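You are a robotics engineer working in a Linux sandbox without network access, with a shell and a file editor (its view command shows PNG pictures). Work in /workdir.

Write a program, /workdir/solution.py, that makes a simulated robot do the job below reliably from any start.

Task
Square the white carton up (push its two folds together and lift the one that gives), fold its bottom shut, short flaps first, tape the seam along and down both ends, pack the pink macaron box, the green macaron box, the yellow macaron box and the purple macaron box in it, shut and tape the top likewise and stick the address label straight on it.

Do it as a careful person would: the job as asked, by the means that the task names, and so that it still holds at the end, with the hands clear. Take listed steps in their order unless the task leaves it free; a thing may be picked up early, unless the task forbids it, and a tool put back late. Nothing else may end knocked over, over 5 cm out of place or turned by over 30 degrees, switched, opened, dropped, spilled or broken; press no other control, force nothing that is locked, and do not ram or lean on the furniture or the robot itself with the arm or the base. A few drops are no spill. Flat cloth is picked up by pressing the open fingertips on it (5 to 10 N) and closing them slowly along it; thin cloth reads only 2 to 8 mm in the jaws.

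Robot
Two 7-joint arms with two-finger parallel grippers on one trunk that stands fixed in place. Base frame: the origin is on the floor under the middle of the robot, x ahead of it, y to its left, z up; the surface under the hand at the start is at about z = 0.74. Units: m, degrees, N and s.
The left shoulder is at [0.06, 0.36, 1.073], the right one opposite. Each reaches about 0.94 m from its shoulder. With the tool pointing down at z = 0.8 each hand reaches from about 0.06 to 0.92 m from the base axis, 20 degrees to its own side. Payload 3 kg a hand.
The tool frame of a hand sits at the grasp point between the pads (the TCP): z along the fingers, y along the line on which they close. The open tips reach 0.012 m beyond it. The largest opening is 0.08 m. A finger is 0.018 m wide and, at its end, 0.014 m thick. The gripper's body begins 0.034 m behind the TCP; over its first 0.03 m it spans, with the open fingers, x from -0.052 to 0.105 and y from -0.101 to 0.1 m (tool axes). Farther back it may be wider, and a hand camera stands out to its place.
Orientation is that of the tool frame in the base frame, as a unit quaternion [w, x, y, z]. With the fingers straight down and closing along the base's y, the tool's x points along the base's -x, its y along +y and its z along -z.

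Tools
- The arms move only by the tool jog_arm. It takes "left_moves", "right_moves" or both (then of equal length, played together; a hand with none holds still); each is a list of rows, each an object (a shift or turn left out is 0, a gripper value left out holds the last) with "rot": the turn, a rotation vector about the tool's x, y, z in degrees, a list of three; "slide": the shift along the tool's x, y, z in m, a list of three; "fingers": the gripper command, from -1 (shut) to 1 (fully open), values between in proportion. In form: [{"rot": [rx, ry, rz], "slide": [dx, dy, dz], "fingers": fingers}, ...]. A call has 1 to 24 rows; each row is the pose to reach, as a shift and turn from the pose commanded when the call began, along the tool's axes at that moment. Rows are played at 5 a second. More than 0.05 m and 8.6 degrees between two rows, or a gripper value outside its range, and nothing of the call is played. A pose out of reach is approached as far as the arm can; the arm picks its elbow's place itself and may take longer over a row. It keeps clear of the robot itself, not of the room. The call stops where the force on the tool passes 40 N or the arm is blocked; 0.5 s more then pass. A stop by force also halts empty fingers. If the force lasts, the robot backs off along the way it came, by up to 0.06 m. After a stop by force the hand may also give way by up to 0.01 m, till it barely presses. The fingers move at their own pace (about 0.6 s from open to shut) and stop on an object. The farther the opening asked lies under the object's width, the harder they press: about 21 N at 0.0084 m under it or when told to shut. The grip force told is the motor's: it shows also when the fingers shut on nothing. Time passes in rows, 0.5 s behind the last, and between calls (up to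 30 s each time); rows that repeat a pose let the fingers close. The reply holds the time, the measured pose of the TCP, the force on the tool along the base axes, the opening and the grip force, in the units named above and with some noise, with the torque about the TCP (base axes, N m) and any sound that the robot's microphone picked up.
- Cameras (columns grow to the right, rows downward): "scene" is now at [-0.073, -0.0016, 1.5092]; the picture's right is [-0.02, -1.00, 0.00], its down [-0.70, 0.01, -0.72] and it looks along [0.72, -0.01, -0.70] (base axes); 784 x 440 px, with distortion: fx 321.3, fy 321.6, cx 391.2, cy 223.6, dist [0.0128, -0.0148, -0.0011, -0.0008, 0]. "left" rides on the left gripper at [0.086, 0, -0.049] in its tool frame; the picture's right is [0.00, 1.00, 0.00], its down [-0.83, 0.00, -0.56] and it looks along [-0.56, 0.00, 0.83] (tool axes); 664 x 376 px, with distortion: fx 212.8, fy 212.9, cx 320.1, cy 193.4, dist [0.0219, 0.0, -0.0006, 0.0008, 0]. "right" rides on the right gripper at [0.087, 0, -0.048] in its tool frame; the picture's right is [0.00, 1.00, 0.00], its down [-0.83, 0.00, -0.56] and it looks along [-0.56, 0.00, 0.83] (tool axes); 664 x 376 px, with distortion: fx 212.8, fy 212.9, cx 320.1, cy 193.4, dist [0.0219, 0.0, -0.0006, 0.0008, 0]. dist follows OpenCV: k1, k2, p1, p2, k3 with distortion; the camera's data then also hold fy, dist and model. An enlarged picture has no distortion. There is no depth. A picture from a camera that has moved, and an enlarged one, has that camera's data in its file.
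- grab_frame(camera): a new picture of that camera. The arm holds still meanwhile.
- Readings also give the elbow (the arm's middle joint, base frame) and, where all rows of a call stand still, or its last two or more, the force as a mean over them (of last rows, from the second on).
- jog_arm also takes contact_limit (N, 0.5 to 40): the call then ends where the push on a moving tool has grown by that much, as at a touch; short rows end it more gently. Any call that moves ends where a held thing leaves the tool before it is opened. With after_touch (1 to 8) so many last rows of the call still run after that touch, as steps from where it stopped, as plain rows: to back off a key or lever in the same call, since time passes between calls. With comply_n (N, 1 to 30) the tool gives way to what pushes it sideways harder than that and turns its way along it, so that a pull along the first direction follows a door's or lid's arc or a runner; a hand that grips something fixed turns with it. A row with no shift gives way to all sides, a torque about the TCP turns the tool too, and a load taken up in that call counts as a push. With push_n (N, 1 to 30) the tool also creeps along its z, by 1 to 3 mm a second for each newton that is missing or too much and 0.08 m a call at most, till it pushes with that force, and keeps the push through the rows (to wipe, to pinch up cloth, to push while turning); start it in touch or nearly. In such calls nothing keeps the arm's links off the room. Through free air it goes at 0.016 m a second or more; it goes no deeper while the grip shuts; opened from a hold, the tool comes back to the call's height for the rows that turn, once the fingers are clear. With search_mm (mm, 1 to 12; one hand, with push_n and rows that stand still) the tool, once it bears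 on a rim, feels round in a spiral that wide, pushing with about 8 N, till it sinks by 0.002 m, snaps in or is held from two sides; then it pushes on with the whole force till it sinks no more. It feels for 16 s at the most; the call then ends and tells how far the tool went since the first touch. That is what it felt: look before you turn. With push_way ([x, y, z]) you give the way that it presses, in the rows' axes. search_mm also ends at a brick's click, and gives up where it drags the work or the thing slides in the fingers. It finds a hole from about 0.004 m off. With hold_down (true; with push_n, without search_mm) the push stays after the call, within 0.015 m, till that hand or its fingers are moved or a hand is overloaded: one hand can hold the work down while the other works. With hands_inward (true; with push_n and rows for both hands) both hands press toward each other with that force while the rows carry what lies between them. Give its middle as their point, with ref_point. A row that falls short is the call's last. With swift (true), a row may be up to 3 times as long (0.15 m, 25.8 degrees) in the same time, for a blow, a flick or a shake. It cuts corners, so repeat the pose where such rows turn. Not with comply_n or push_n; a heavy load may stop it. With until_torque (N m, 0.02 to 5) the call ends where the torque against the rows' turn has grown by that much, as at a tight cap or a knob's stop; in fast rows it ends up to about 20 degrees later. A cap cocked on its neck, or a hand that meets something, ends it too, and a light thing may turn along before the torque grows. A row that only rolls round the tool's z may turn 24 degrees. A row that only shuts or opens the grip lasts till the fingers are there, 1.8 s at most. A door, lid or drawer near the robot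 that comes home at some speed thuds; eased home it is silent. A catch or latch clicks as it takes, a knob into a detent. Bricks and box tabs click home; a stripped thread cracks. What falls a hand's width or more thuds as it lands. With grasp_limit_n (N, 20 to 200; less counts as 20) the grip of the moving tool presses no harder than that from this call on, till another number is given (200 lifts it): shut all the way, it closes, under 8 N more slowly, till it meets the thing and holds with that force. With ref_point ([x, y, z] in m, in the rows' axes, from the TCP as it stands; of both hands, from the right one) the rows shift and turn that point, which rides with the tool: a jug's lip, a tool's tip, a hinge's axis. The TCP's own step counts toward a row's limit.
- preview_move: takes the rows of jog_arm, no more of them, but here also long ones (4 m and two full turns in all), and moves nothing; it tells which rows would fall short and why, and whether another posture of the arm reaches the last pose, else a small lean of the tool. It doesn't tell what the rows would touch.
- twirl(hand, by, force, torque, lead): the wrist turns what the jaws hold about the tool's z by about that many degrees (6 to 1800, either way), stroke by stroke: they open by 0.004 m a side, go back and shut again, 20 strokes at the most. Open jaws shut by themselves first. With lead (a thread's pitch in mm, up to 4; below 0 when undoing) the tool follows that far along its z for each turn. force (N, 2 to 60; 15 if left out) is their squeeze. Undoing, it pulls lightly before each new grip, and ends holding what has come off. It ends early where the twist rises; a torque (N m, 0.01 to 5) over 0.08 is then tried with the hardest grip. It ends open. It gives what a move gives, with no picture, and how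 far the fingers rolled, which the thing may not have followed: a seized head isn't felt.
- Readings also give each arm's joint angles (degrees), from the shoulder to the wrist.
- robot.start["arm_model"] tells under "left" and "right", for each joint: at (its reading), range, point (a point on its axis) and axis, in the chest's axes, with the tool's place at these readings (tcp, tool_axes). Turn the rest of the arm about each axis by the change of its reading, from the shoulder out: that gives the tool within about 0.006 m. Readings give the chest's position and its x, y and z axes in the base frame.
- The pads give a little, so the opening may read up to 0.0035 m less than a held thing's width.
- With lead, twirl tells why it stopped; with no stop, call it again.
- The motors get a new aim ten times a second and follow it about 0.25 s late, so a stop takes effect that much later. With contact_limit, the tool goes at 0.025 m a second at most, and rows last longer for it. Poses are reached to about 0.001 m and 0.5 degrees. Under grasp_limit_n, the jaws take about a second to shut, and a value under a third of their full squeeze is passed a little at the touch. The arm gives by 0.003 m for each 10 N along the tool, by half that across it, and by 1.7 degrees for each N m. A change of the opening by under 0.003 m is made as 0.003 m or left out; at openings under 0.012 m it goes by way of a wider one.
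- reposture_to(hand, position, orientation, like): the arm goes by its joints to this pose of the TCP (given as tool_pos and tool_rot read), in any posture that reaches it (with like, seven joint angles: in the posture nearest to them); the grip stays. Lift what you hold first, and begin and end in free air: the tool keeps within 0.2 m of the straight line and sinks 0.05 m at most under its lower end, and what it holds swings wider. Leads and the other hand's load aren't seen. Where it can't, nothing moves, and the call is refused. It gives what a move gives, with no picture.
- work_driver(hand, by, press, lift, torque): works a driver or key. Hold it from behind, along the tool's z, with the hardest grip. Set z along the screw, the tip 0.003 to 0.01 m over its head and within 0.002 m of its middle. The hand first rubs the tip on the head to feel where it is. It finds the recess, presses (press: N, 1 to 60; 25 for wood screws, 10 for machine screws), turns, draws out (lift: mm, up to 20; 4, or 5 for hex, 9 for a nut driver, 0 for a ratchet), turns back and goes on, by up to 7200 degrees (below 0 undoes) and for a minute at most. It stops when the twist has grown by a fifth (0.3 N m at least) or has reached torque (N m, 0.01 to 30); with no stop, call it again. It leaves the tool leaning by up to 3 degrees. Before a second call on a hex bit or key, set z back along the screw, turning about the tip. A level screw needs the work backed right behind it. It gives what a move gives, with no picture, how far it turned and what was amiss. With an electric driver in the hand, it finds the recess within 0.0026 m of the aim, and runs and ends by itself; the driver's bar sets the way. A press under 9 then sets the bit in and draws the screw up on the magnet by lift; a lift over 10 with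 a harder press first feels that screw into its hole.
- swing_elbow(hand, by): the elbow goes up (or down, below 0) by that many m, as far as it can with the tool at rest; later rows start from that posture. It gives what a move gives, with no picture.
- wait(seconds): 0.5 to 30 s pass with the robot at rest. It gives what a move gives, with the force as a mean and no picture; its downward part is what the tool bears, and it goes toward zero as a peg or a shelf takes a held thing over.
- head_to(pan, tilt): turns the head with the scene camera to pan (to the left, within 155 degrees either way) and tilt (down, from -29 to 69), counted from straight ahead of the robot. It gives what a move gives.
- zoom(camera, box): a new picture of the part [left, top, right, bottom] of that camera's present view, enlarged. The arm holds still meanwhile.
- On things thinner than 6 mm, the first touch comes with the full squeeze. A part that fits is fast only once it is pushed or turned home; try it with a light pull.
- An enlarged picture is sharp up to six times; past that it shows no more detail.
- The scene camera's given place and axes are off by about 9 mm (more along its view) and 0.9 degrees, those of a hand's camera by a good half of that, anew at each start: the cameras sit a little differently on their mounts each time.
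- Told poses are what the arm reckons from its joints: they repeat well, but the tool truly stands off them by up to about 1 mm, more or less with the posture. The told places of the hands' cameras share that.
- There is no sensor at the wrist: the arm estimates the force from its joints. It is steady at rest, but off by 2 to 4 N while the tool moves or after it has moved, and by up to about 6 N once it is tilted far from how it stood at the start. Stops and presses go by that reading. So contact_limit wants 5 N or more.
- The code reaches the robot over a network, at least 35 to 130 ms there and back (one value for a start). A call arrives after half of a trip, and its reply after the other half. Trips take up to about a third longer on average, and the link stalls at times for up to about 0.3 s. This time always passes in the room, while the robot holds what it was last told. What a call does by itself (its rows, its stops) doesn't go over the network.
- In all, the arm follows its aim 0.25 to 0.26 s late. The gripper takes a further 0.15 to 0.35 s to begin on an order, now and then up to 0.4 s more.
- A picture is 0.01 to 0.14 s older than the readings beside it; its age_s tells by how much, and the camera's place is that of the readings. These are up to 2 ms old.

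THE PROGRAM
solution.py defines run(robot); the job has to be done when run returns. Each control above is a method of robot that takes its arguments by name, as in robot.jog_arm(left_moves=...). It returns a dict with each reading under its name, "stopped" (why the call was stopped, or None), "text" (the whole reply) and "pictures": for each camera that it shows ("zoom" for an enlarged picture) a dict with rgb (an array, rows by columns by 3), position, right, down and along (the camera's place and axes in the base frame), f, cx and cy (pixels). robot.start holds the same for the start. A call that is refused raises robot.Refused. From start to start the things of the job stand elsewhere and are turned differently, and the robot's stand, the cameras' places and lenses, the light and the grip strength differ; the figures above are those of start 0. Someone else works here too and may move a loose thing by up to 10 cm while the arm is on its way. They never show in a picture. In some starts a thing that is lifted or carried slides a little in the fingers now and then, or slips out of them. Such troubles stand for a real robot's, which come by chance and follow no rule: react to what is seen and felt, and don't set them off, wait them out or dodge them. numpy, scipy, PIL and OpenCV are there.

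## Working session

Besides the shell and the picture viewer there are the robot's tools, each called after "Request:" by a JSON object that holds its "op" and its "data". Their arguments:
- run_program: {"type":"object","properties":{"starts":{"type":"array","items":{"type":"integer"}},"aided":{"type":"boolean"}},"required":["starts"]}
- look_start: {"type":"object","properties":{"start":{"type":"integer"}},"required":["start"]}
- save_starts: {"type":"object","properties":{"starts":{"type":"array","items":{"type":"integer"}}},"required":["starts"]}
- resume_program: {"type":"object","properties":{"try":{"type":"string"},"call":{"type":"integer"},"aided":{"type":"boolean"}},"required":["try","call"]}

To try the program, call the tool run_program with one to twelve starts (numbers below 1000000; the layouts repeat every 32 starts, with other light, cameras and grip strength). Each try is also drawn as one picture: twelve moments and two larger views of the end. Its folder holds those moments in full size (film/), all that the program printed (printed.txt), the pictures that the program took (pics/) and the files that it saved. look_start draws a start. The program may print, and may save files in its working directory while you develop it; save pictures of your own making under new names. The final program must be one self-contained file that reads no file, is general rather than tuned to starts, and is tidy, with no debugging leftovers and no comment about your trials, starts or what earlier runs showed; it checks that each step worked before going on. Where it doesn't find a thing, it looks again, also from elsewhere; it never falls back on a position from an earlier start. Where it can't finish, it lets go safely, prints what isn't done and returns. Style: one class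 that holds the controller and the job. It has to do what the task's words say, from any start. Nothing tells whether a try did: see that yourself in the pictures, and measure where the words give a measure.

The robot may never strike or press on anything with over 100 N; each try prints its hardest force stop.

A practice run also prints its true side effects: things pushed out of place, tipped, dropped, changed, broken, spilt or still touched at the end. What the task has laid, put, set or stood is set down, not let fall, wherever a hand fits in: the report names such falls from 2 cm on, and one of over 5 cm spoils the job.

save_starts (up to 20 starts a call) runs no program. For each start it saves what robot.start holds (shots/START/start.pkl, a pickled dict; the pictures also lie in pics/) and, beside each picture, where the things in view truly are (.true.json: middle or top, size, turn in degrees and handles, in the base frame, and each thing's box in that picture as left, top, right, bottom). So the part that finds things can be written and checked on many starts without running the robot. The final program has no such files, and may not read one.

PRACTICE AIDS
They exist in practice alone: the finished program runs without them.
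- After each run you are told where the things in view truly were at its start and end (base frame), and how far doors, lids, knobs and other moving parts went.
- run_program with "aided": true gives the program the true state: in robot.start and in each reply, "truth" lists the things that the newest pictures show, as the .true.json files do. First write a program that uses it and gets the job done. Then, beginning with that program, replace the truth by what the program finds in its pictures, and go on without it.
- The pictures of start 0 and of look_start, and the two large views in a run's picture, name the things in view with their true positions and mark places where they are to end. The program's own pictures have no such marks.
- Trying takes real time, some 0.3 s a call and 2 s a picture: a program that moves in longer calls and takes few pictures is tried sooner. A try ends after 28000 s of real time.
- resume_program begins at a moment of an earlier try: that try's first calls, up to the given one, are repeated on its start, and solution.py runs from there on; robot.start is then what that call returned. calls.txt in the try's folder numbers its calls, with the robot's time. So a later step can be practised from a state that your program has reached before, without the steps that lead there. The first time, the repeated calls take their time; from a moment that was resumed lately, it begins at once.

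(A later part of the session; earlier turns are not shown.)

View /workdir/pics/m.png

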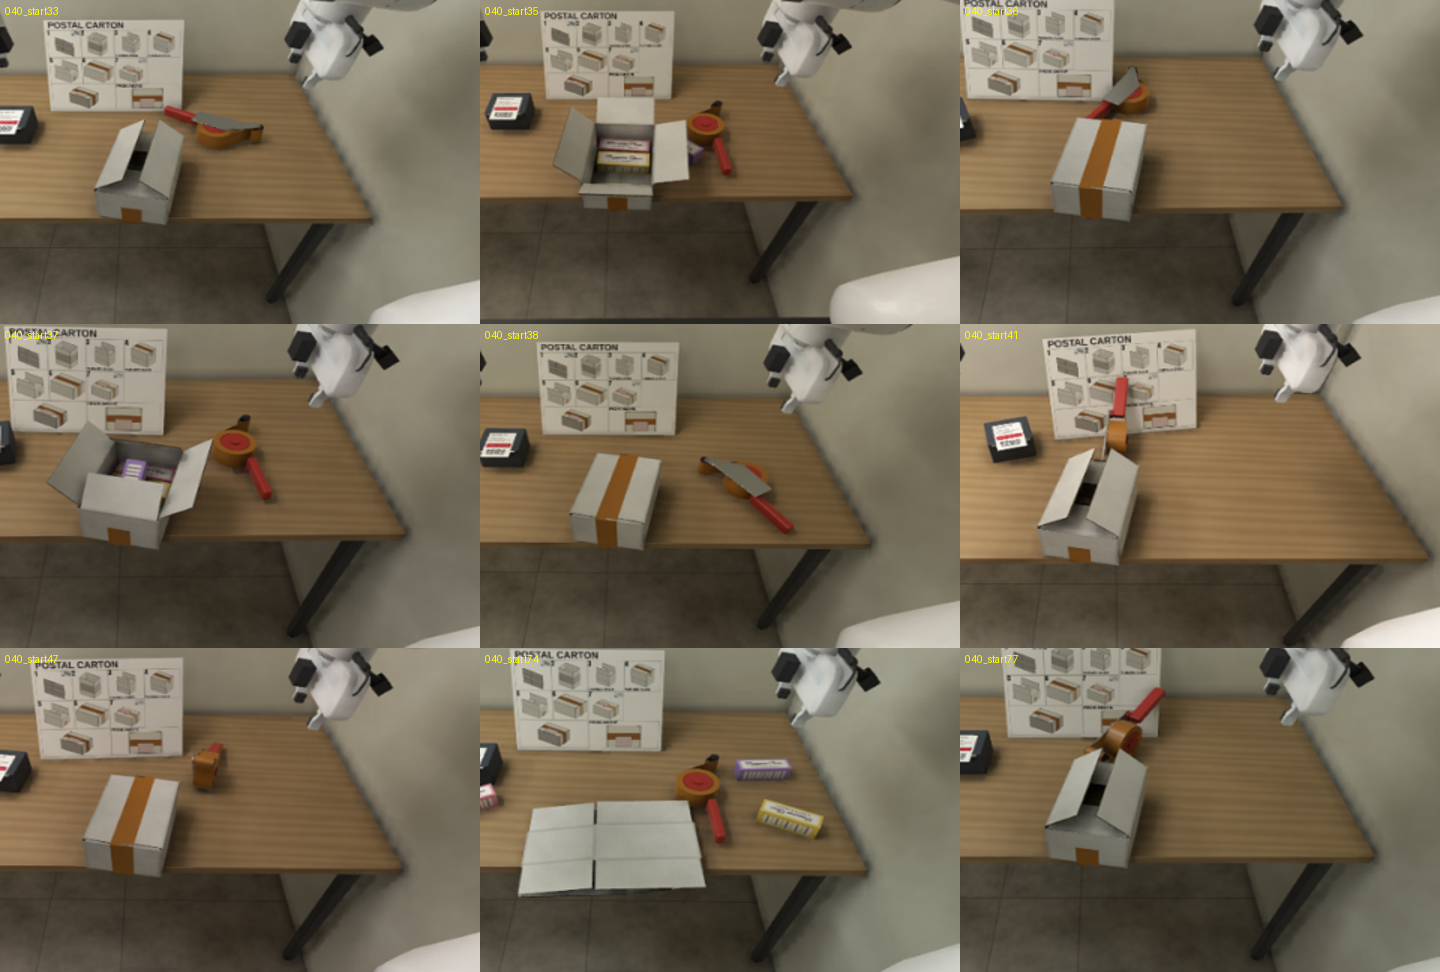

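```bash
cd /workdir; for s in 35 37; do echo == $s; sed -n '/INJECT/,$p' runs/040_start$s/log.txt | cut -c1-170 | grep -v "^  File\|^    " | head -40; tail -1 runs/040_start$s/printed.txt | cut -c1-200; done; cat dev/dbg.py | cut -c1-220 | sed -n 1,145p
```

```text
== 35
INJECT ('4', 'purple lower_into_carton', 2, 0.5)
#274 t501 lower_into_carton:1370<<lambda>:1383 R[667 -204 1009] F[1 0 -1] o46 purple[4 0 22] t8 | bbf90 btf-48 bw92 fbf90 ftf-47 in[578   3 748] y-14 lbf90 ltf-56 lw88
#275 t503 lower_into_carton:1370<<lambda>:1383 R[668 -203 1009] F[0 0 1] o80 | bbf90 btf-48 bw92 fbf90 ftf-47 in[578   3 748] y-14 lbf90 ltf-56 lw88
#276 t504 park:361<carry_box:1291 R[539 -280 1130] F[1 0 0] o80 | btf-48 bw92 ftf-47 in[578   3 748] y-14 ltf-56 lw88
#277 t506 take_posture:369<park:365 reposture_to R[540 -280 1130] F[0 -1 0] o80 | btf-48 bw92 ftf-47 in[578   3 748] y-14 ltf-56 lw88
  carton True 0.66 [  2 -54 -56 -46 -45] moved [0 0] 0 err [ 0 -1] -0.6
  share purple 0.002
  sight purple ['scene'] False 0.17 moved [0 0] err [ -7 -47] 44
#284 t512 scan_table:531<scan_table:1612 L[550 381 1120] F[-1 -2 2] o80 R[550 -380 1120] F[1 1 0] o80 | btf-48 bw92 ftf-47 in[578   3 748] y-14 ltf-56
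#287 t515 park:361<scan_table:534 L[540 282 1130] F[-1 0 2] o80 R[540 -279 1130] F[0 0 2] o80 | btf-48 bw92 ftf-47 in[578   3 748] y-14 ltf-56 lw88 rtf-56 rw88
   fallen [ 0.673 -0.157 47.776] 0.38 (flat 0.38) {'name': 'purple macaron box', 'centre': [0.675, -0.156, 0.762], 'size': [0.138, 0.047, 0.045], 'yaw': 46.0, 'tilt': 0, 
#290 t520 scan_table:531<scan_table:1612 L[679 301 1120] F[0 -1 1] o80 R[680 -299 1120] F[1 1 2] o80 | btf-48 bw92 ftf-47 in[578   3 748] y-14 ltf-56 rtf-56 rw88
#293 t522 park:361<scan_table:534 L[540 281 1130] F[-1 0 1] o80 R[542 -279 1130] F[1 0 0] o80 | btf-48 bw92 ftf-47 in[578   3 748] y-14 ltf-56 lw88 rtf-56 rw88
   fallen [ 0.674 -0.157 46.437] 0.40 (flat 0.40) {'name': 'purple macaron box', 'centre': [0.675, -0.156, 0.762], 'size': [0.138, 0.047, 0.045], 'yaw': 46.0, 'tilt': 0, 
#296 t527 scan_table:531<scan_table:1612 L[620 401 1120] F[0 -2 3] o80 R[621 -400 1120] F[1 -1 2] o80 | btf-48 ftf-47 in[578   3 748] y-14
#299 t530 park:361<scan_table:534 L[540 282 1129] F[-1 -2 2] o80 R[541 -280 1130] F[1 0 1] o80 | btf-48 bw92 ftf-47 in[578   3 748] y-14 ltf-56 lw88 rtf-56 rw88
   fallen [ 0.674 -0.157 45.842] 0.34 (flat 0.34) {'name': 'purple macaron box', 'centre': [0.675, -0.156, 0.762], 'size': [0.138, 0.047, 0.045], 'yaw': 46.0, 'tilt': 0, 
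  scan purple [ 0.674 -0.157] 46 err [-1 -1] 0 edge 0.49400000000000016 0.9480000000000002 -0.5899999999999997
#300 t536 draw_box:1321<make_handy:1356 R[677 -153 863] F[-1 1 9] o12 | bbf90 btf-98 bw92 fbf90 ftf-46 in[577  -4 752] y-11 lbf90 rtf-56 rw88
#301 t538 draw_box:1322<make_handy:1356 R[679 -154 826] F[-1 -1 3] o11 STOP stopped in row 3 (right hand): the force on the tool passed its limit at 40 N (the readings ar
_box(name, hand)
RuntimeError: stopped in row 3 (right hand): the force on the tool passed its limit at 40 N (the readings are from after the stop); the commanded pose is now the measured

#302 t542 park:361<let_go:1472 L[540 280 1130] F[0 -1 2] o80 R[540 -280 1129] F[0 0 1] o80 | btf-74 bw92 ftf-46 in[564   9 748] y-5 ltf-56 lw88 rtf-55
Stopped because stopped in row 3 (right hand): the force on the tool passed its limit at 40 N (the readings are from after the stop); the commanded pose is now the measured one. Not done: pack the box
== 37
INJECT ('4', 'purple lower_into_carton', 2, 0.7)
#272 t508 lower_into_carton:1370<<lambda>:1383 R[633 -142 1009] F[0 -2 -1] o46 purple[2 0 22] t11 | bbf90 btf-48 bw92 fbf90 ftf-47 in[580   2 748] y-14 lbf90 ltf-57 lw88 
#273 t510 lower_into_carton:1370<<lambda>:1383 R[633 -141 1009] F[0 -2 -1] o80 | bbf90 btf-48 bw92 fbf90 ftf-47 in[580   2 748] y-14 lbf90 ltf-56 lw88 rbf90
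#274 t512 park:361<carry_box:1291 R[540 -279 1130] F[1 -1 0] o80 | btf-48 bw92 ftf-47 in[580   2 748] y-14 ltf-56 lw88
#275 t513 take_posture:369<park:365 reposture_to R[540 -280 1130] F[1 -1 1] o80 | btf-48 bw92 ftf-47 in[580   2 748] y-14 ltf-56 lw88
  carton True 0.68 [  3 -55 -56 -46 -45] moved [-1  1] 0 err [-1  1] -0.5
  share purple 0.433
=== stage 5 after call 278 t=513 wall=1166
#279 t520 crease_short_flaps:934<fold_top:980 L[385 54 928] F[0 0 0] o70 R[780 -47 930] F[0 -1 0] o70 | btf-48 bw92 ftf-47 in[580   2 748] y-14 lbf90 ltf-56 lw88 rbf90 rt
#280 t521 crease_short_flaps:935<fold_top:980 L[384 53 858] F[0 -1 0] o70 R[780 -47 860] F[0 -1 -1] o70 | bw92 ftf-47 in[580   2 748] y-14 lbf90 ltf-56 lw88 rbf90 rtf-55 
#281 t525 crease_short_flaps:936<fold_top:980 L[514 20 859] F[-1 0 3] o70 R[652 -13 865] F[-1 -3 4] o70 STOP stopped in row 19 (right hand): the force on the tool passed 
tart, 125, 15)[1:]], speed=0.08)
RuntimeError: stopped in row 19 (right hand): the force on the tool passed its limit at 42 N (the readings are from after the stop); the commanded pose is now the measure

#282 t530 park:361<let_go:1472 L[540 281 1129] F[-1 0 0] o80 R[538 -280 1127] F[-1 0 0] o80 | btf-48 bw92 ftf-47 in[580   2 748] y-16 ltf53 lw88 rtf44 rw88
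Stopped because stopped in row 19 (right hand): the force on the tool passed its limit at 42 N (the readings are from after the stop); the commanded pose is now the measured one. Not done: fold the to


# ======================================================================= development only
import inspect, os, pickle, time, traceback
np.set_printoptions(precision=4, suppress=True, linewidth=200)
T0 = time.time()
EDGES = [.5, .45, .4, .5, .5, .5, .45, .45, .45, .4, .45, .45, .4, .5, .4, .45, .5, .5, .45, .5, .35, .45, .45, .45, .45, .5, .5, .45, .5, .55, .45, .45]
BACKS = [.976, .896, .804, .944, .892, .98, .9, .916, .92, .844, .82, .896, .852, .944, .84, .876, .918, .988, .846, .948, .746, .846, .9, .9, .936, .9, .948, .916, .952, 1.0, .852, .908]
NAMES = dict({b: b + ' macaron box' for b in BOXES}, gun='red tape gun', label='address label')
def log(*a):
    with open('log.txt', 'a') as f: f.write(' '.join(str(x) for x in a) + '\n')
def start_no(): return int(re.search(r'_start(\d+)', os.getcwd()).group(1))
def block(c, half, z0, z1):
    return np.array([c + vec(i * half[0], j * half[1], z) for i in (-1, 1) for j in (-1, 1) for z in (z0, z1)])
SIDES = [-.59, -.54, -.59, -.59, -.54, -.59, -.59, -.64, -.69, -.69, -.54, -.69, -.59, -.57, -.64, -.585, -.534, -.538, -.538, -.69, -.642, -.538, -.538, -.59, -.59, -.69, -.59, -.638, -.59, -.69, -.542, -.638]
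class Logged(Packer):
    def __init__(s, robot):
        s.n = 0; s.truth = {}; s.fresh = {}; s.np = 0; s.stage = ''
        s.note(robot.start)
        if RESUME:
            robot.start.setdefault('pictures', {})
            s.set_up_cameras = lambda: None
        super().__init__(robot)
        if RESUME:
            s.__dict__.update(pickle.loads(RESUME[start_no()]))
            log('resumed at', s.stage, s.n)
    def note(s, rep):
        if rep.get('truth'): s.fresh = {t['name']: t for t in rep['truth']}; s.truth.update(s.fresh)
    def where(s):
        st = [f'{f.function}:{f.lineno}' for f in inspect.stack(0)[2:9] if f.function not in ('move', 'move_one', 'move_both', 'call', 'set_fingers', 'run', 'go', 'picture', '<listcomp>', 'views_of')]
        return '<'.join(st[:2])
    def call(s, control, **k):
        s.n += 1
        rep = super().call(control, **k); s.note(rep)
        if control not in ('zoom', 'grab_frame'):
            open('full.txt', 'a').write('#%d %s\n%s\n' % (s.n, s.where(), rep['text']))
            hands = [h for h in HANDS if h + '_moves' in k or k.get('hand') == h] or HANDS
            out = ['#%d t%.0f %s %s' % (s.n, s.readings['time'], s.where(), '' if control == 'jog_arm' else control)]
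            for h in HANDS:
                F = s.force(h)
                if h in hands: out.append('%s%s F%s o%.0f' % (h[0].upper(), np.round(s.measured(h)[0] * 1000).astype(int), np.round(F).astype(int), s.opening(h) * 1000))
                elif np.linalg.norm(F) > 6: out.append('%s F%s' % (h[0], np.round(F).astype(int)))
            if s.held and s.held['colour'] == 'red': out.append('T%s' % np.round(s.readings['right_torque'], 1)); out.append(s.gun_truth())
            out += re.findall(r'heard:.*', rep['text'])
            if rep['stopped']: out.append('STOP ' + rep['stopped'][:110]); open('stops.txt', 'a').write('#%d %s\n' % (s.n, rep['text']))
            for b in BOXES:
                t = s.fresh.get(NAMES[b])
                for h in HANDS:
                    if t and .03 < s.opening(h) < .06 and np.linalg.norm(t['centre'] - s.measured(h)[0]) < .06: out.append('%s%s t%.0f' % (b, np.round(s.measured(h)[1].T @ (t['centre'] - s.measured(h)[0]) * 1000).astype(
            log(re.sub(r'\[ +', '[', re.sub(' +', ' ', ' '.join(out))), '|', s.ct())
        return rep
    def note_arrival(s, hand, position, axes):
        ok = super().note_arrival(hand, position, axes); lag = s.measured(hand)[0] - position
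        if np.linalg.norm(lag) > .003 + .0004 * np.linalg.norm(s.force(hand)): log('  LAG', hand, np.round(lag * 1000), 'F%.0f' % np.linalg.norm(s.force(hand)), 'resync' * (s.aim[hand][0] is not position))
        return ok
    def gun_truth(s):
        t = s.fresh.get('red tape gun')
        if not t: return ''
        p, M = s.measured(RIGHT)
        return 'g%.0f gun%s t%s' % (s.readings['right_gripper_force'], np.round((M.T @ (vec(*t['centre']) - p) - s.held['pose'][0]) * 1000).astype(int), t.get('tilt'))
    def ct(s):
        out = []
        for n, t in s.fresh.items():
            if n == 'white carton inside': out.append('in%s y%.0f' % (np.round(vec(*t.get('top', t.get('centre'))) * 1000).astype(int), t['yaw']))
            elif n.startswith('white carton ') and abs(t['now']) > 2.5: out.append(''.join(w[0] for w in n.split()[2:]) + '%.0f' % t['now'])
        return ' '.join(sorted(out))
    def picture(s, camera, points=None):
        v = super().picture(camera, points); s.np += 1
        os.makedirs('views', exist_ok=True)
        d = dict(v, tones=None, corrections=dict(s.corrections), held=s.held, rgb=cv2.imencode('.png', v['rgb'])[1], truth=dict(s.truth), fresh=dict(s.fresh), where=s.where(), stage=s.stage, n=s.n, tag=getattr(s, 'tag', 
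                 hands={h: (*s.measured(h), s.opening(h)) for h in HANDS}, guess=(s.centre, s.yaw, s.rim), mounts=s.mounts, things=dict(s.things))
        pickle.dump(d, open('views/%03d_%s.pkl' % (s.n, camera), 'wb'))
        return v
    KEEP = 'n truth things table_edge table_back table_side centre yaw rim held corrections mounts stage unpacked gun_home fallen'.split()
    def save(s, name):
        s.stage = name
        pickle.dump({k: getattr(s, k) for k in s.KEEP if hasattr(s, k)}, open('state_%s.pkl' % name, 'wb'))
        log('=== stage', name, 'after call', s.n, 't=%.0f wall=%.0f' % (s.readings['time'], time.time() - T0))
    def steps(s):
        def wrapped(i, f):
            def go():
                s.save(str(i))
                try: f()
                except Exception: log(traceback.format_exc()[-700:]); raise
                if i == LAST: s.save(str(i + 1))
            return go
        first = int(s.stage) if s.stage else 0
        return [(n, wrapped(i, f)) for i, (n, f) in enumerate(super().steps())][first:LAST + 1]
    def true_thing(s, name):
        T = s.truth
        if name == 'flat':
            i = T['white carton inside']; a = heading(i['yaw'])
            if 'white carton' in s.fresh: c = vec(*T['white carton']['centre']) + a * .08
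            else: c = vec(*i['top']) + np.cross(Z, a) * .05 + a * .08
            return c * [1, 1, 0], wrap(i['yaw'] + 90, 180)
        t = T[NAMES[name]]
        return vec(*t['centre']) * [1, 1, 0], wrap(t['yaw'] + 90, 180) if name == 'label' else t['yaw']
    def true_carton(s):
        T = s.fresh; i = T['white carton inside']; a = heading(i['yaw']); p = vec(*i['top']) * [1, 1, 0]
        th = [T[k]['now'] if 'back' not in k else 180 - T[k]['now'] for k in ('white carton left wall', 'white carton right wall', 'white carton back wall') if k in T]
        th = th[0] if th else 90
        m = np.cross(Z, a) * (1 if s.rim == RIM_BOTTOM_UP else -1)
        if 'white carton' in T: m = np.cross(Z, a) * np.sign(np.cross(Z, a) @ (p - T['white carton']['centre']))
        return p + .08 * (a * cos(th) + m * (sin(th) - 1)), wrap(i['yaw'] - 20, 180) + 20, th
    def err(s, name):
        try:
            if name != 'flat' and NAMES[name] not in s.fresh: return 'no truth'
            c, y = s.true_thing(name); e = s.things[name]
            return 'err %s %.0f' % (np.round((e[0] - c)[:2] * 1000).astype(int), wrap(e[1] - y, 180))
        except KeyError: return 'no truth'
    def locate(s, *a, **k):
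        r = super().locate(*a, **k); s.shares = getattr(s, 'shares', [])[-3:] + [r]; return r
    def look_for(s, name, *a):
        r = super().look_for(name, *a); flat = s.shares[-1][1]; s.shares[-1] = r
        if name in s.fallen and r[1] > .25: log('   fallen', np.round(r[0], 3), '%.2f (flat %.2f)' % (r[1], flat), s.fresh.get(NAMES[name]))
        return r
    def sight(s, name, cameras, least):
        s.tag = 'sight ' + name; old = s.things[name]; ok = super().sight(name, cameras, least)
        log('  sight', name, cameras, ok, '%.2f' % s.shares[-1][1], 'moved', np.round((s.things[name][0] - old[0])[:2] * 1000).astype(int), s.err(name)); return ok
    def scan_table(s, names):
        s.tag = 'scan'; N = list(names); super().scan_table(names); s.fresh = dict(s.truth)
        log('  scan', ' | '.join('%s %s %.0f %s' % (n, np.round(s.things[n][0][:2], 3), s.things[n][1], s.err(n)) for n in N), 'edge', s.table_edge, s.table_back, s.table_side)
    def calibrate(s):
        s.tag = 'calib'; ok = super().calibrate()
        log('  calib', ok, (np.array(list(s.corrections.values())) * ([1000] * 3 + [1] * 3)).round(1).tolist()); return ok
    def find_carton(s, short, long):
        s.tag = 'carton %d %d' % (short, long); old = s.centre, s.yaw; ok = super().find_carton(short, long)
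        st, sh = max(s.shares[-2:], key=lambda f: f[1])
        try: c, yaw, th = s.true_carton(); e = 'err %s %.1f' % (np.round((st[:2] - c[:2]) * 1000).astype(int), wrap(st[2] - yaw, 180))
        except KeyError: e = ''
        log('  carton', ok, '%.2f' % sh, np.round(st[3:]).astype(int), 'moved', np.round((s.centre - old[0])[:2] * 1000).astype(int), round(s.yaw - old[1]), e)
        return ok
    def seen_in_fingers(s):
        s.tag = 'held ' + s.held['colour']; st, sh = super().seen_in_fingers()
        log('  held', np.round(st[[2, 4]] * [1000, 1], 1), '%.2f' % sh); return st, sh
    def colour_share(s, views, colour, points):
        r = super().colour_share(views, colour, points); log('  share', colour, '%.3f' % r); return r
    def views_of(s, centre, reach, *a):
        if reach == (0.1, 0.1): s.tag = 'label in hand'
        return super().views_of(centre, reach, *a)
    def find_stripe(s, views, place, slope):
        r = super().find_stripe(views, place, slope); st, sh = s.shares[-1]; t = s.fresh.get('address label')
        log('  stripe', r, '%.2f' % sh, np.round((st[:2] - place[:2]) * 1000), t and (t['centre'], wrap(t['yaw'] + 90 - s.yaw, 180), t['tilt'])); return r
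def run(robot):
    CLASS(robot).run()
```

```bash
cd /workdir/dev; ls ../runs/046_start44/views | tail -32 | tr '\n' ' '; cat vw.py; cat off.py; ./vw.py 3 480 '046_start44:227*' '046_start44:253*' '046_start44:259*' '046_start44:264*' '046_start44:270*' '046_start44:276*'
```

```text
220_scene.pkl 221_scene.pkl 223_left.pkl 224_right.pkl 227_right.pkl 233_scene.pkl 234_scene.pkl 235_scene.pkl 237_left.pkl 238_right.pkl 240_scene.pkl 241_scene.pkl 243_left.pkl 244_right.pkl 246_scene.pkl 247_scene.pkl 249_left.pkl 250_right.pkl 253_right.pkl 259_scene.pkl 260_scene.pkl 261_scene.pkl 263_left.pkl 264_right.pkl 266_scene.pkl 267_scene.pkl 269_left.pkl 270_right.pkl 272_scene.pkl 273_scene.pkl 275_left.pkl 276_right.pkl #!/usr/bin/env python3
"""vw.py cols width glob... -> pics/m.png montage of views"""
import sys,glob,pickle,cv2,numpy as np,os
def load(f):
    d=pickle.load(open(f,'rb')); d['rgb']=cv2.imdecode(d['rgb'],1); d['file']=f; return d
def montage(ims,cols,w,labels=None,out='/workdir/pics/m.png'):
    h=int(w*.62); M=np.zeros((h*((len(ims)+cols-1)//cols),w*cols,3),np.uint8)
    for k,im in enumerate(ims):
        s=min(w/im.shape[1],h/im.shape[0]); im=cv2.resize(im,None,fx=s,fy=s,interpolation=cv2.INTER_AREA)[:h,:w].copy()
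        if labels: cv2.putText(im,labels[k],(3,12),0,.4,(255,255,0),1)
        M[k//cols*h:k//cols*h+im.shape[0],k%cols*w:k%cols*w+im.shape[1]]=im
    cv2.imwrite(out,M[...,::-1])
if __name__=='__main__':
    fs=[f for g in sys.argv[3:] for f in sorted(glob.glob('/workdir/runs/'+g.replace(':','/views/')+'*.pkl'))]
    V=[load(f) for f in fs]
    montage([v['rgb'] for v in V],int(sys.argv[1]),int(sys.argv[2]),[v['file'].split('/')[-3][4:]+' '+os.path.basename(v['file'])[:-4]+' '+v['tag'] for v in V])
    print([(os.path.basename(v['file'])[:-4],v['rgb'].shape[:2]) for v in V][:12])
"""offline perception harness"""
import sys,glob,time,pickle,os,vw
exec(''.join(open('/workdir/dev/'+f).read() for f in ('head.py','geo.py','ctl.py','see.py','find.py','job.py')))
np.set_printoptions(precision=2,suppress=True,linewidth=200)
NAMES = dict({b: b + ' macaron box' for b in BOXES}, gun='red tape gun', label='address label')
def packer():
    P=Packer.__new__(Packer); P.corrections={c:np.zeros(6) for c in CAMERAS}; P.things={}; return P
def views(run,pat='*'):
    out=[]
    for f in sorted(glob.glob(f'/workdir/runs/{run}/views/{pat}.pkl')):
        v=vw.load(f); v['tones']=tones(v['rgb']); out.append(v)
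    return out
def true_state(v,name):
    T=v['truth']
    if name=='flat':
        a=heading(T['white carton inside']['yaw']); c=vec(*T['white carton']['centre'])+a*.08 if 'white carton' in v['fresh'] else vec(*T['white carton inside']['top'])+np.cross(Z,a)*.05+a*.08
        yaw=T['white carton inside']['yaw']
        if 'white carton back wall' in v['fresh']: d=vec(*v['fresh']['white carton back wall']['axis']); yaw=azimuth(d)+90
        return vec(c[0],c[1],wrap(yaw+90,180))
    t=T[NAMES[name]]; return vec(*t['centre'][:2],wrap(t['yaw']+90,180) if name=='label' else t['yaw'])
def overlay(P,v,solid,colour,reach=.003,k=2):
    im=cv2.resize(v['rgb'],None,fx=k,fy=k,interpolation=cv2.INTER_CUBIC); m=P.match_edges(solid,colour,v,reach)
    if m:
        px=P.project(v,on_blocks(solid,m['owners'],m['spots'])); r=P.misfits(solid,m)
        for p,w,e in zip(px,m['weights'],r): cv2.circle(im,tuple(int(x) for x in (p+.5)*k),2,(0,255,0) if w>.5 and abs(e)<.001 else (255,0,255) if w>.5 else (0,0,255),-1)
    return im
RUNS=('025_start0','025_start2','025_start7','025_start10','025_start12','025_start13','026_start1','026_start4')
def cal(r):
    P=packer(); P.corrections=pickle.load(open('/tmp/cal_%s.pkl'%r.split('_')[1],'rb')); return P
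ALL=sorted(set(x.split('/')[-2] for x in glob.glob('/workdir/runs/02[5-9]_start*/views')+glob.glob('/workdir/runs/0[3-9]*_start*/views')))
def tagged(r,*tags): return [v for v in (vw.load(f) for f in sorted(glob.glob(f'/workdir/runs/{r}/views/*.pkl'))) if any(v['tag'].startswith(t) for t in tags) and v.update(tones=tones(v['rgb'])) is None]
def true_carton(v):
    T = v['fresh']; i = T['white carton inside']; a = heading(i['yaw']); p = vec(*i['top']) * [1, 1, 0]
    th = [T[k]['now'] if 'back' not in k else 180 - T[k]['now'] for k in ('white carton left wall', 'white carton right wall', 'white carton back wall') if k in T]
    th = th[0] if th else 90
    m = np.cross(Z, a) * (1 if v['guess'][2] == RIM_BOTTOM_UP else -1)
    if 'white carton' in T: m = np.cross(Z, a) * np.sign(np.cross(Z, a) @ (p - T['white carton']['centre']))
    return vec(*(p + .08 * (a * cos(th) + m * (sin(th) - 1)))[:2], wrap(i['yaw'] - 20, 180) + 20, th)
def groups(V):
    G=[]
    for v in V:
        if G and v['n']==G[-1][-1]['n']+1: G[-1].append(v)
        else: G.append([v])
    return G
[('227_right', (377, 664)), ('253_right', (377, 664)), ('259_scene', (443, 784)), ('264_right', (377, 664)), ('270_right', (377, 664)), ('276_right', (377, 664))]
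```

View /workdir/pics/m.png

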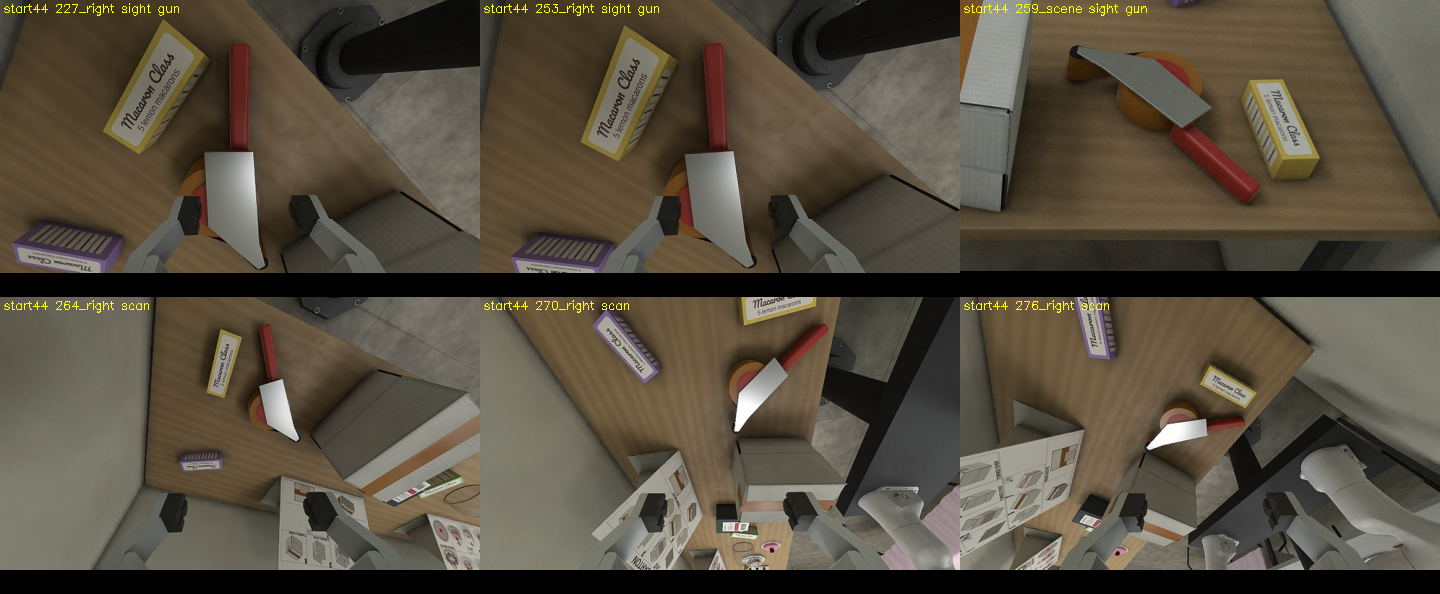

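```bash
cd /workdir/dev; cat /tmp/p.py; mkdir -p bak46; cp head.py geo.py ctl.py see.py find.py job.py dbg.py bak46/; grep -n "fallen" *.py | grep -v "^t[0-9]\|^x[0-9]" | cut -c1-140; cat dry2.py | cut -c1-260; cat dryall.sh
```

```text
import re
def sub(f,a,b,n=1):
    s=open(f).read(); assert s.count(a)==n,(f,a,s.count(a)); open(f,'w').write(s.replace(a,b))
ctl.py:15:        self.fallen = {}  # for boxes that slipped out of the fingers: (height, tilt) of how they lie
dbg.py:74:    KEEP = 'n truth things table_edge table_back table_side centre yaw rim held corrections mounts stage unpacked gun_home fallen'
dbg.py:115:        if name in s.fallen and r[1] > .25: log('   fallen', np.round(r[0], 3), '%.2f (flat %.2f)' % (r[1], flat), s.fresh.get(NA
find.py:24:        if name in self.fallen:
find.py:26:            self.fallen[name] = centre[2] - TABLE - BOX[2] / 2, axes @ turn(Z, -state[2])
find.py:29:        """A loose thing's state, and the share of it that shows. A box that has fallen may lie askew on something."""
find.py:31:        if name not in self.fallen or share > 0.85:
job.py:530:        height, tilt = self.fallen.get(name, (0, np.eye(3)))
job.py:582:        self.fallen.pop(name, None)
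job.py:585:            self.things[name], self.fallen[name] = (self.aim[hand][0] * [1, 1, 0], self.things[name][1]), (0, np.eye(3))
job.py:608:        forward, height = unit(shift), self.fallen.get(name, [0])[0]
"""offline kinematic dry run of the whole job: python3 dry2.py layout [-v]"""
import sys,tempfile
NO=int(sys.argv[1]); exec(open('/workdir/dev/dry.py').read().split("if __name__")[0])
import importlib.util
sp=importlib.util.spec_from_file_location('sol','/workdir/solution.py'); S=importlib.util.module_from_spec(sp); sp.loader.exec_module(S)
os.chdir(tempfile.mkdtemp('_start%d'%NO))
T={}
for c in ('scene','left','right'): T.update({x['name']:x for x in json.load(open(f'/workdir/shots/{NO}/pics/000_{c}.true.json'))['things']})
T.setdefault('red tape gun',{'name':'red tape gun','centre':[.67,-.325,.77],'yaw':2}); T.setdefault('purple macaron box',{'centre':[.85,-.03,.76],'yaw':-86})
st=pickle.load(open(f'/workdir/shots/{NO}/start.pkl','rb'))
class F2(Fake):
    def read(s):
        r=Fake.read(s); r['text']='heard: rip snap'; r['chest position']=[0,0,1.073]
        for h in (L,R):
            if s.g[h]<.001: r[h+'_opening']=.022 if W[1] in '26' else .046
        return r
W=['','']
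class Dry(S.Logged):
    def call(s,control,**k):
        s.n+=1; W[0]=s.where(); W[1]=s.stage; s.robot.n=s.n-1
        import io,contextlib; b=io.StringIO()
        with contextlib.redirect_stdout(b): rep=S.Packer.call(s,control,**k)
        if b.getvalue(): builtins.print(s.stage,W[0],b.getvalue().strip())
        return rep
    def picture(s,*a): pass
    def views_of(s,*a): return [None]
    def fit(s,m,c,g,*a): return g,1
    def locate(s,look,v,g,*a): return g,1
    def note_thing(s,*a): pass
    def sight(s,n,*a): return n!='label'
    def seen_in_fingers(s): return np.zeros(6),1
    def colour_share(s,*a): return 1
    def find_stripe(s,*a): return 0
    def measure_table(s): pass
    def measure_depth(s): pass
    def draw_box(s,n,h): d=s.plan_draw(n,h); super().draw_box(n,h); s.things[n]=s.things[n][0]+d,s.things[n][1]; builtins.print('drawn',n,d)
    def note_mount(s,*a): pass
    def survey(s):
        s.table_edge=S.EDGES[NO]; s.table_back=S.BACKS[NO]+.08*(NO==10); s.table_side=S.SIDES[NO]; s.robot.wall=S.SIDES[NO]-.012
        if not s.things: s.things={n:s.true_thing(n) for n in [*S.NAMES,'flat']}
        s.park(); S.Packer.calibrate(s)
        for x, y, bearing in ((0.55, 0.38, 160), (0.68, 0.3, 100), (0.62, 0.4, 60)):
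            s.move(**{hand: [s.lookout(hand, x, y * S.SIDE[hand], 0.38, bearing)] for hand in (L,R)}); s.park()
    def feel_for_carton(s,place,way,force):
        p=S.vec(*place); s.roll_tape(p); p[:2]+=.012*S.vec(*way); s.roll_tape(p); return p
    def has_moved(s,*a): return False
    def find_carton(s,*a): return True
    def box_is_inside(s,*a): return True
    def find_thing(s,n,*a):
        if n=='flat' and a: s.things[n]=s.true_thing(n)
    def packing_place(s):
        p=super().packing_place(); builtins.print('packing place',p,[float(round(s.room_to_grip(*s.things[n],p),3)) for n in s.unpacked],round(S.rectangle_gap(s.clutter(),p,8,(.117,.082)),3)); return p
    def bring_box_near(s,n,p): super().bring_box_near(n,p); builtins.print('relocated',n,s.things[n])
    def tape_seam(s): builtins.print('taping at',s.centre); super().tape_seam()
    def plan_slide(s):
        w=super().plan_slide(); cl=s.clutter()
        (lambda *a:0)('slide',s.things['flat'],'->',w[-1],'gap %.3f room %.3f'%(min(S.rectangle_gap(cl,*p,(.1373,.195)) for p in w),S.rectangle_gap(cl,*w[-1],(.045,.195)))); return w
f=F2({h:np.array(st[h+'_joint angles'],float) for h in (L,R)}); f.start['truth']=list(T.values())
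Dry(f).run(); builtins.print('sim time',round(f.t))
#!/bin/bash
cd /workdir/dev; echo $@ | tr ' ' '\n' | xargs -P2 -I{} sh -c 'python3 dry2.py {} > /tmp/dry{}.txt 2>&1'; for n in $@; do echo == $n; grep -v repost /tmp/dry$n.txt | grep -v "^The carton\|^sim time\|^packing"| uniq | cut -c1-200|head -6; done
```

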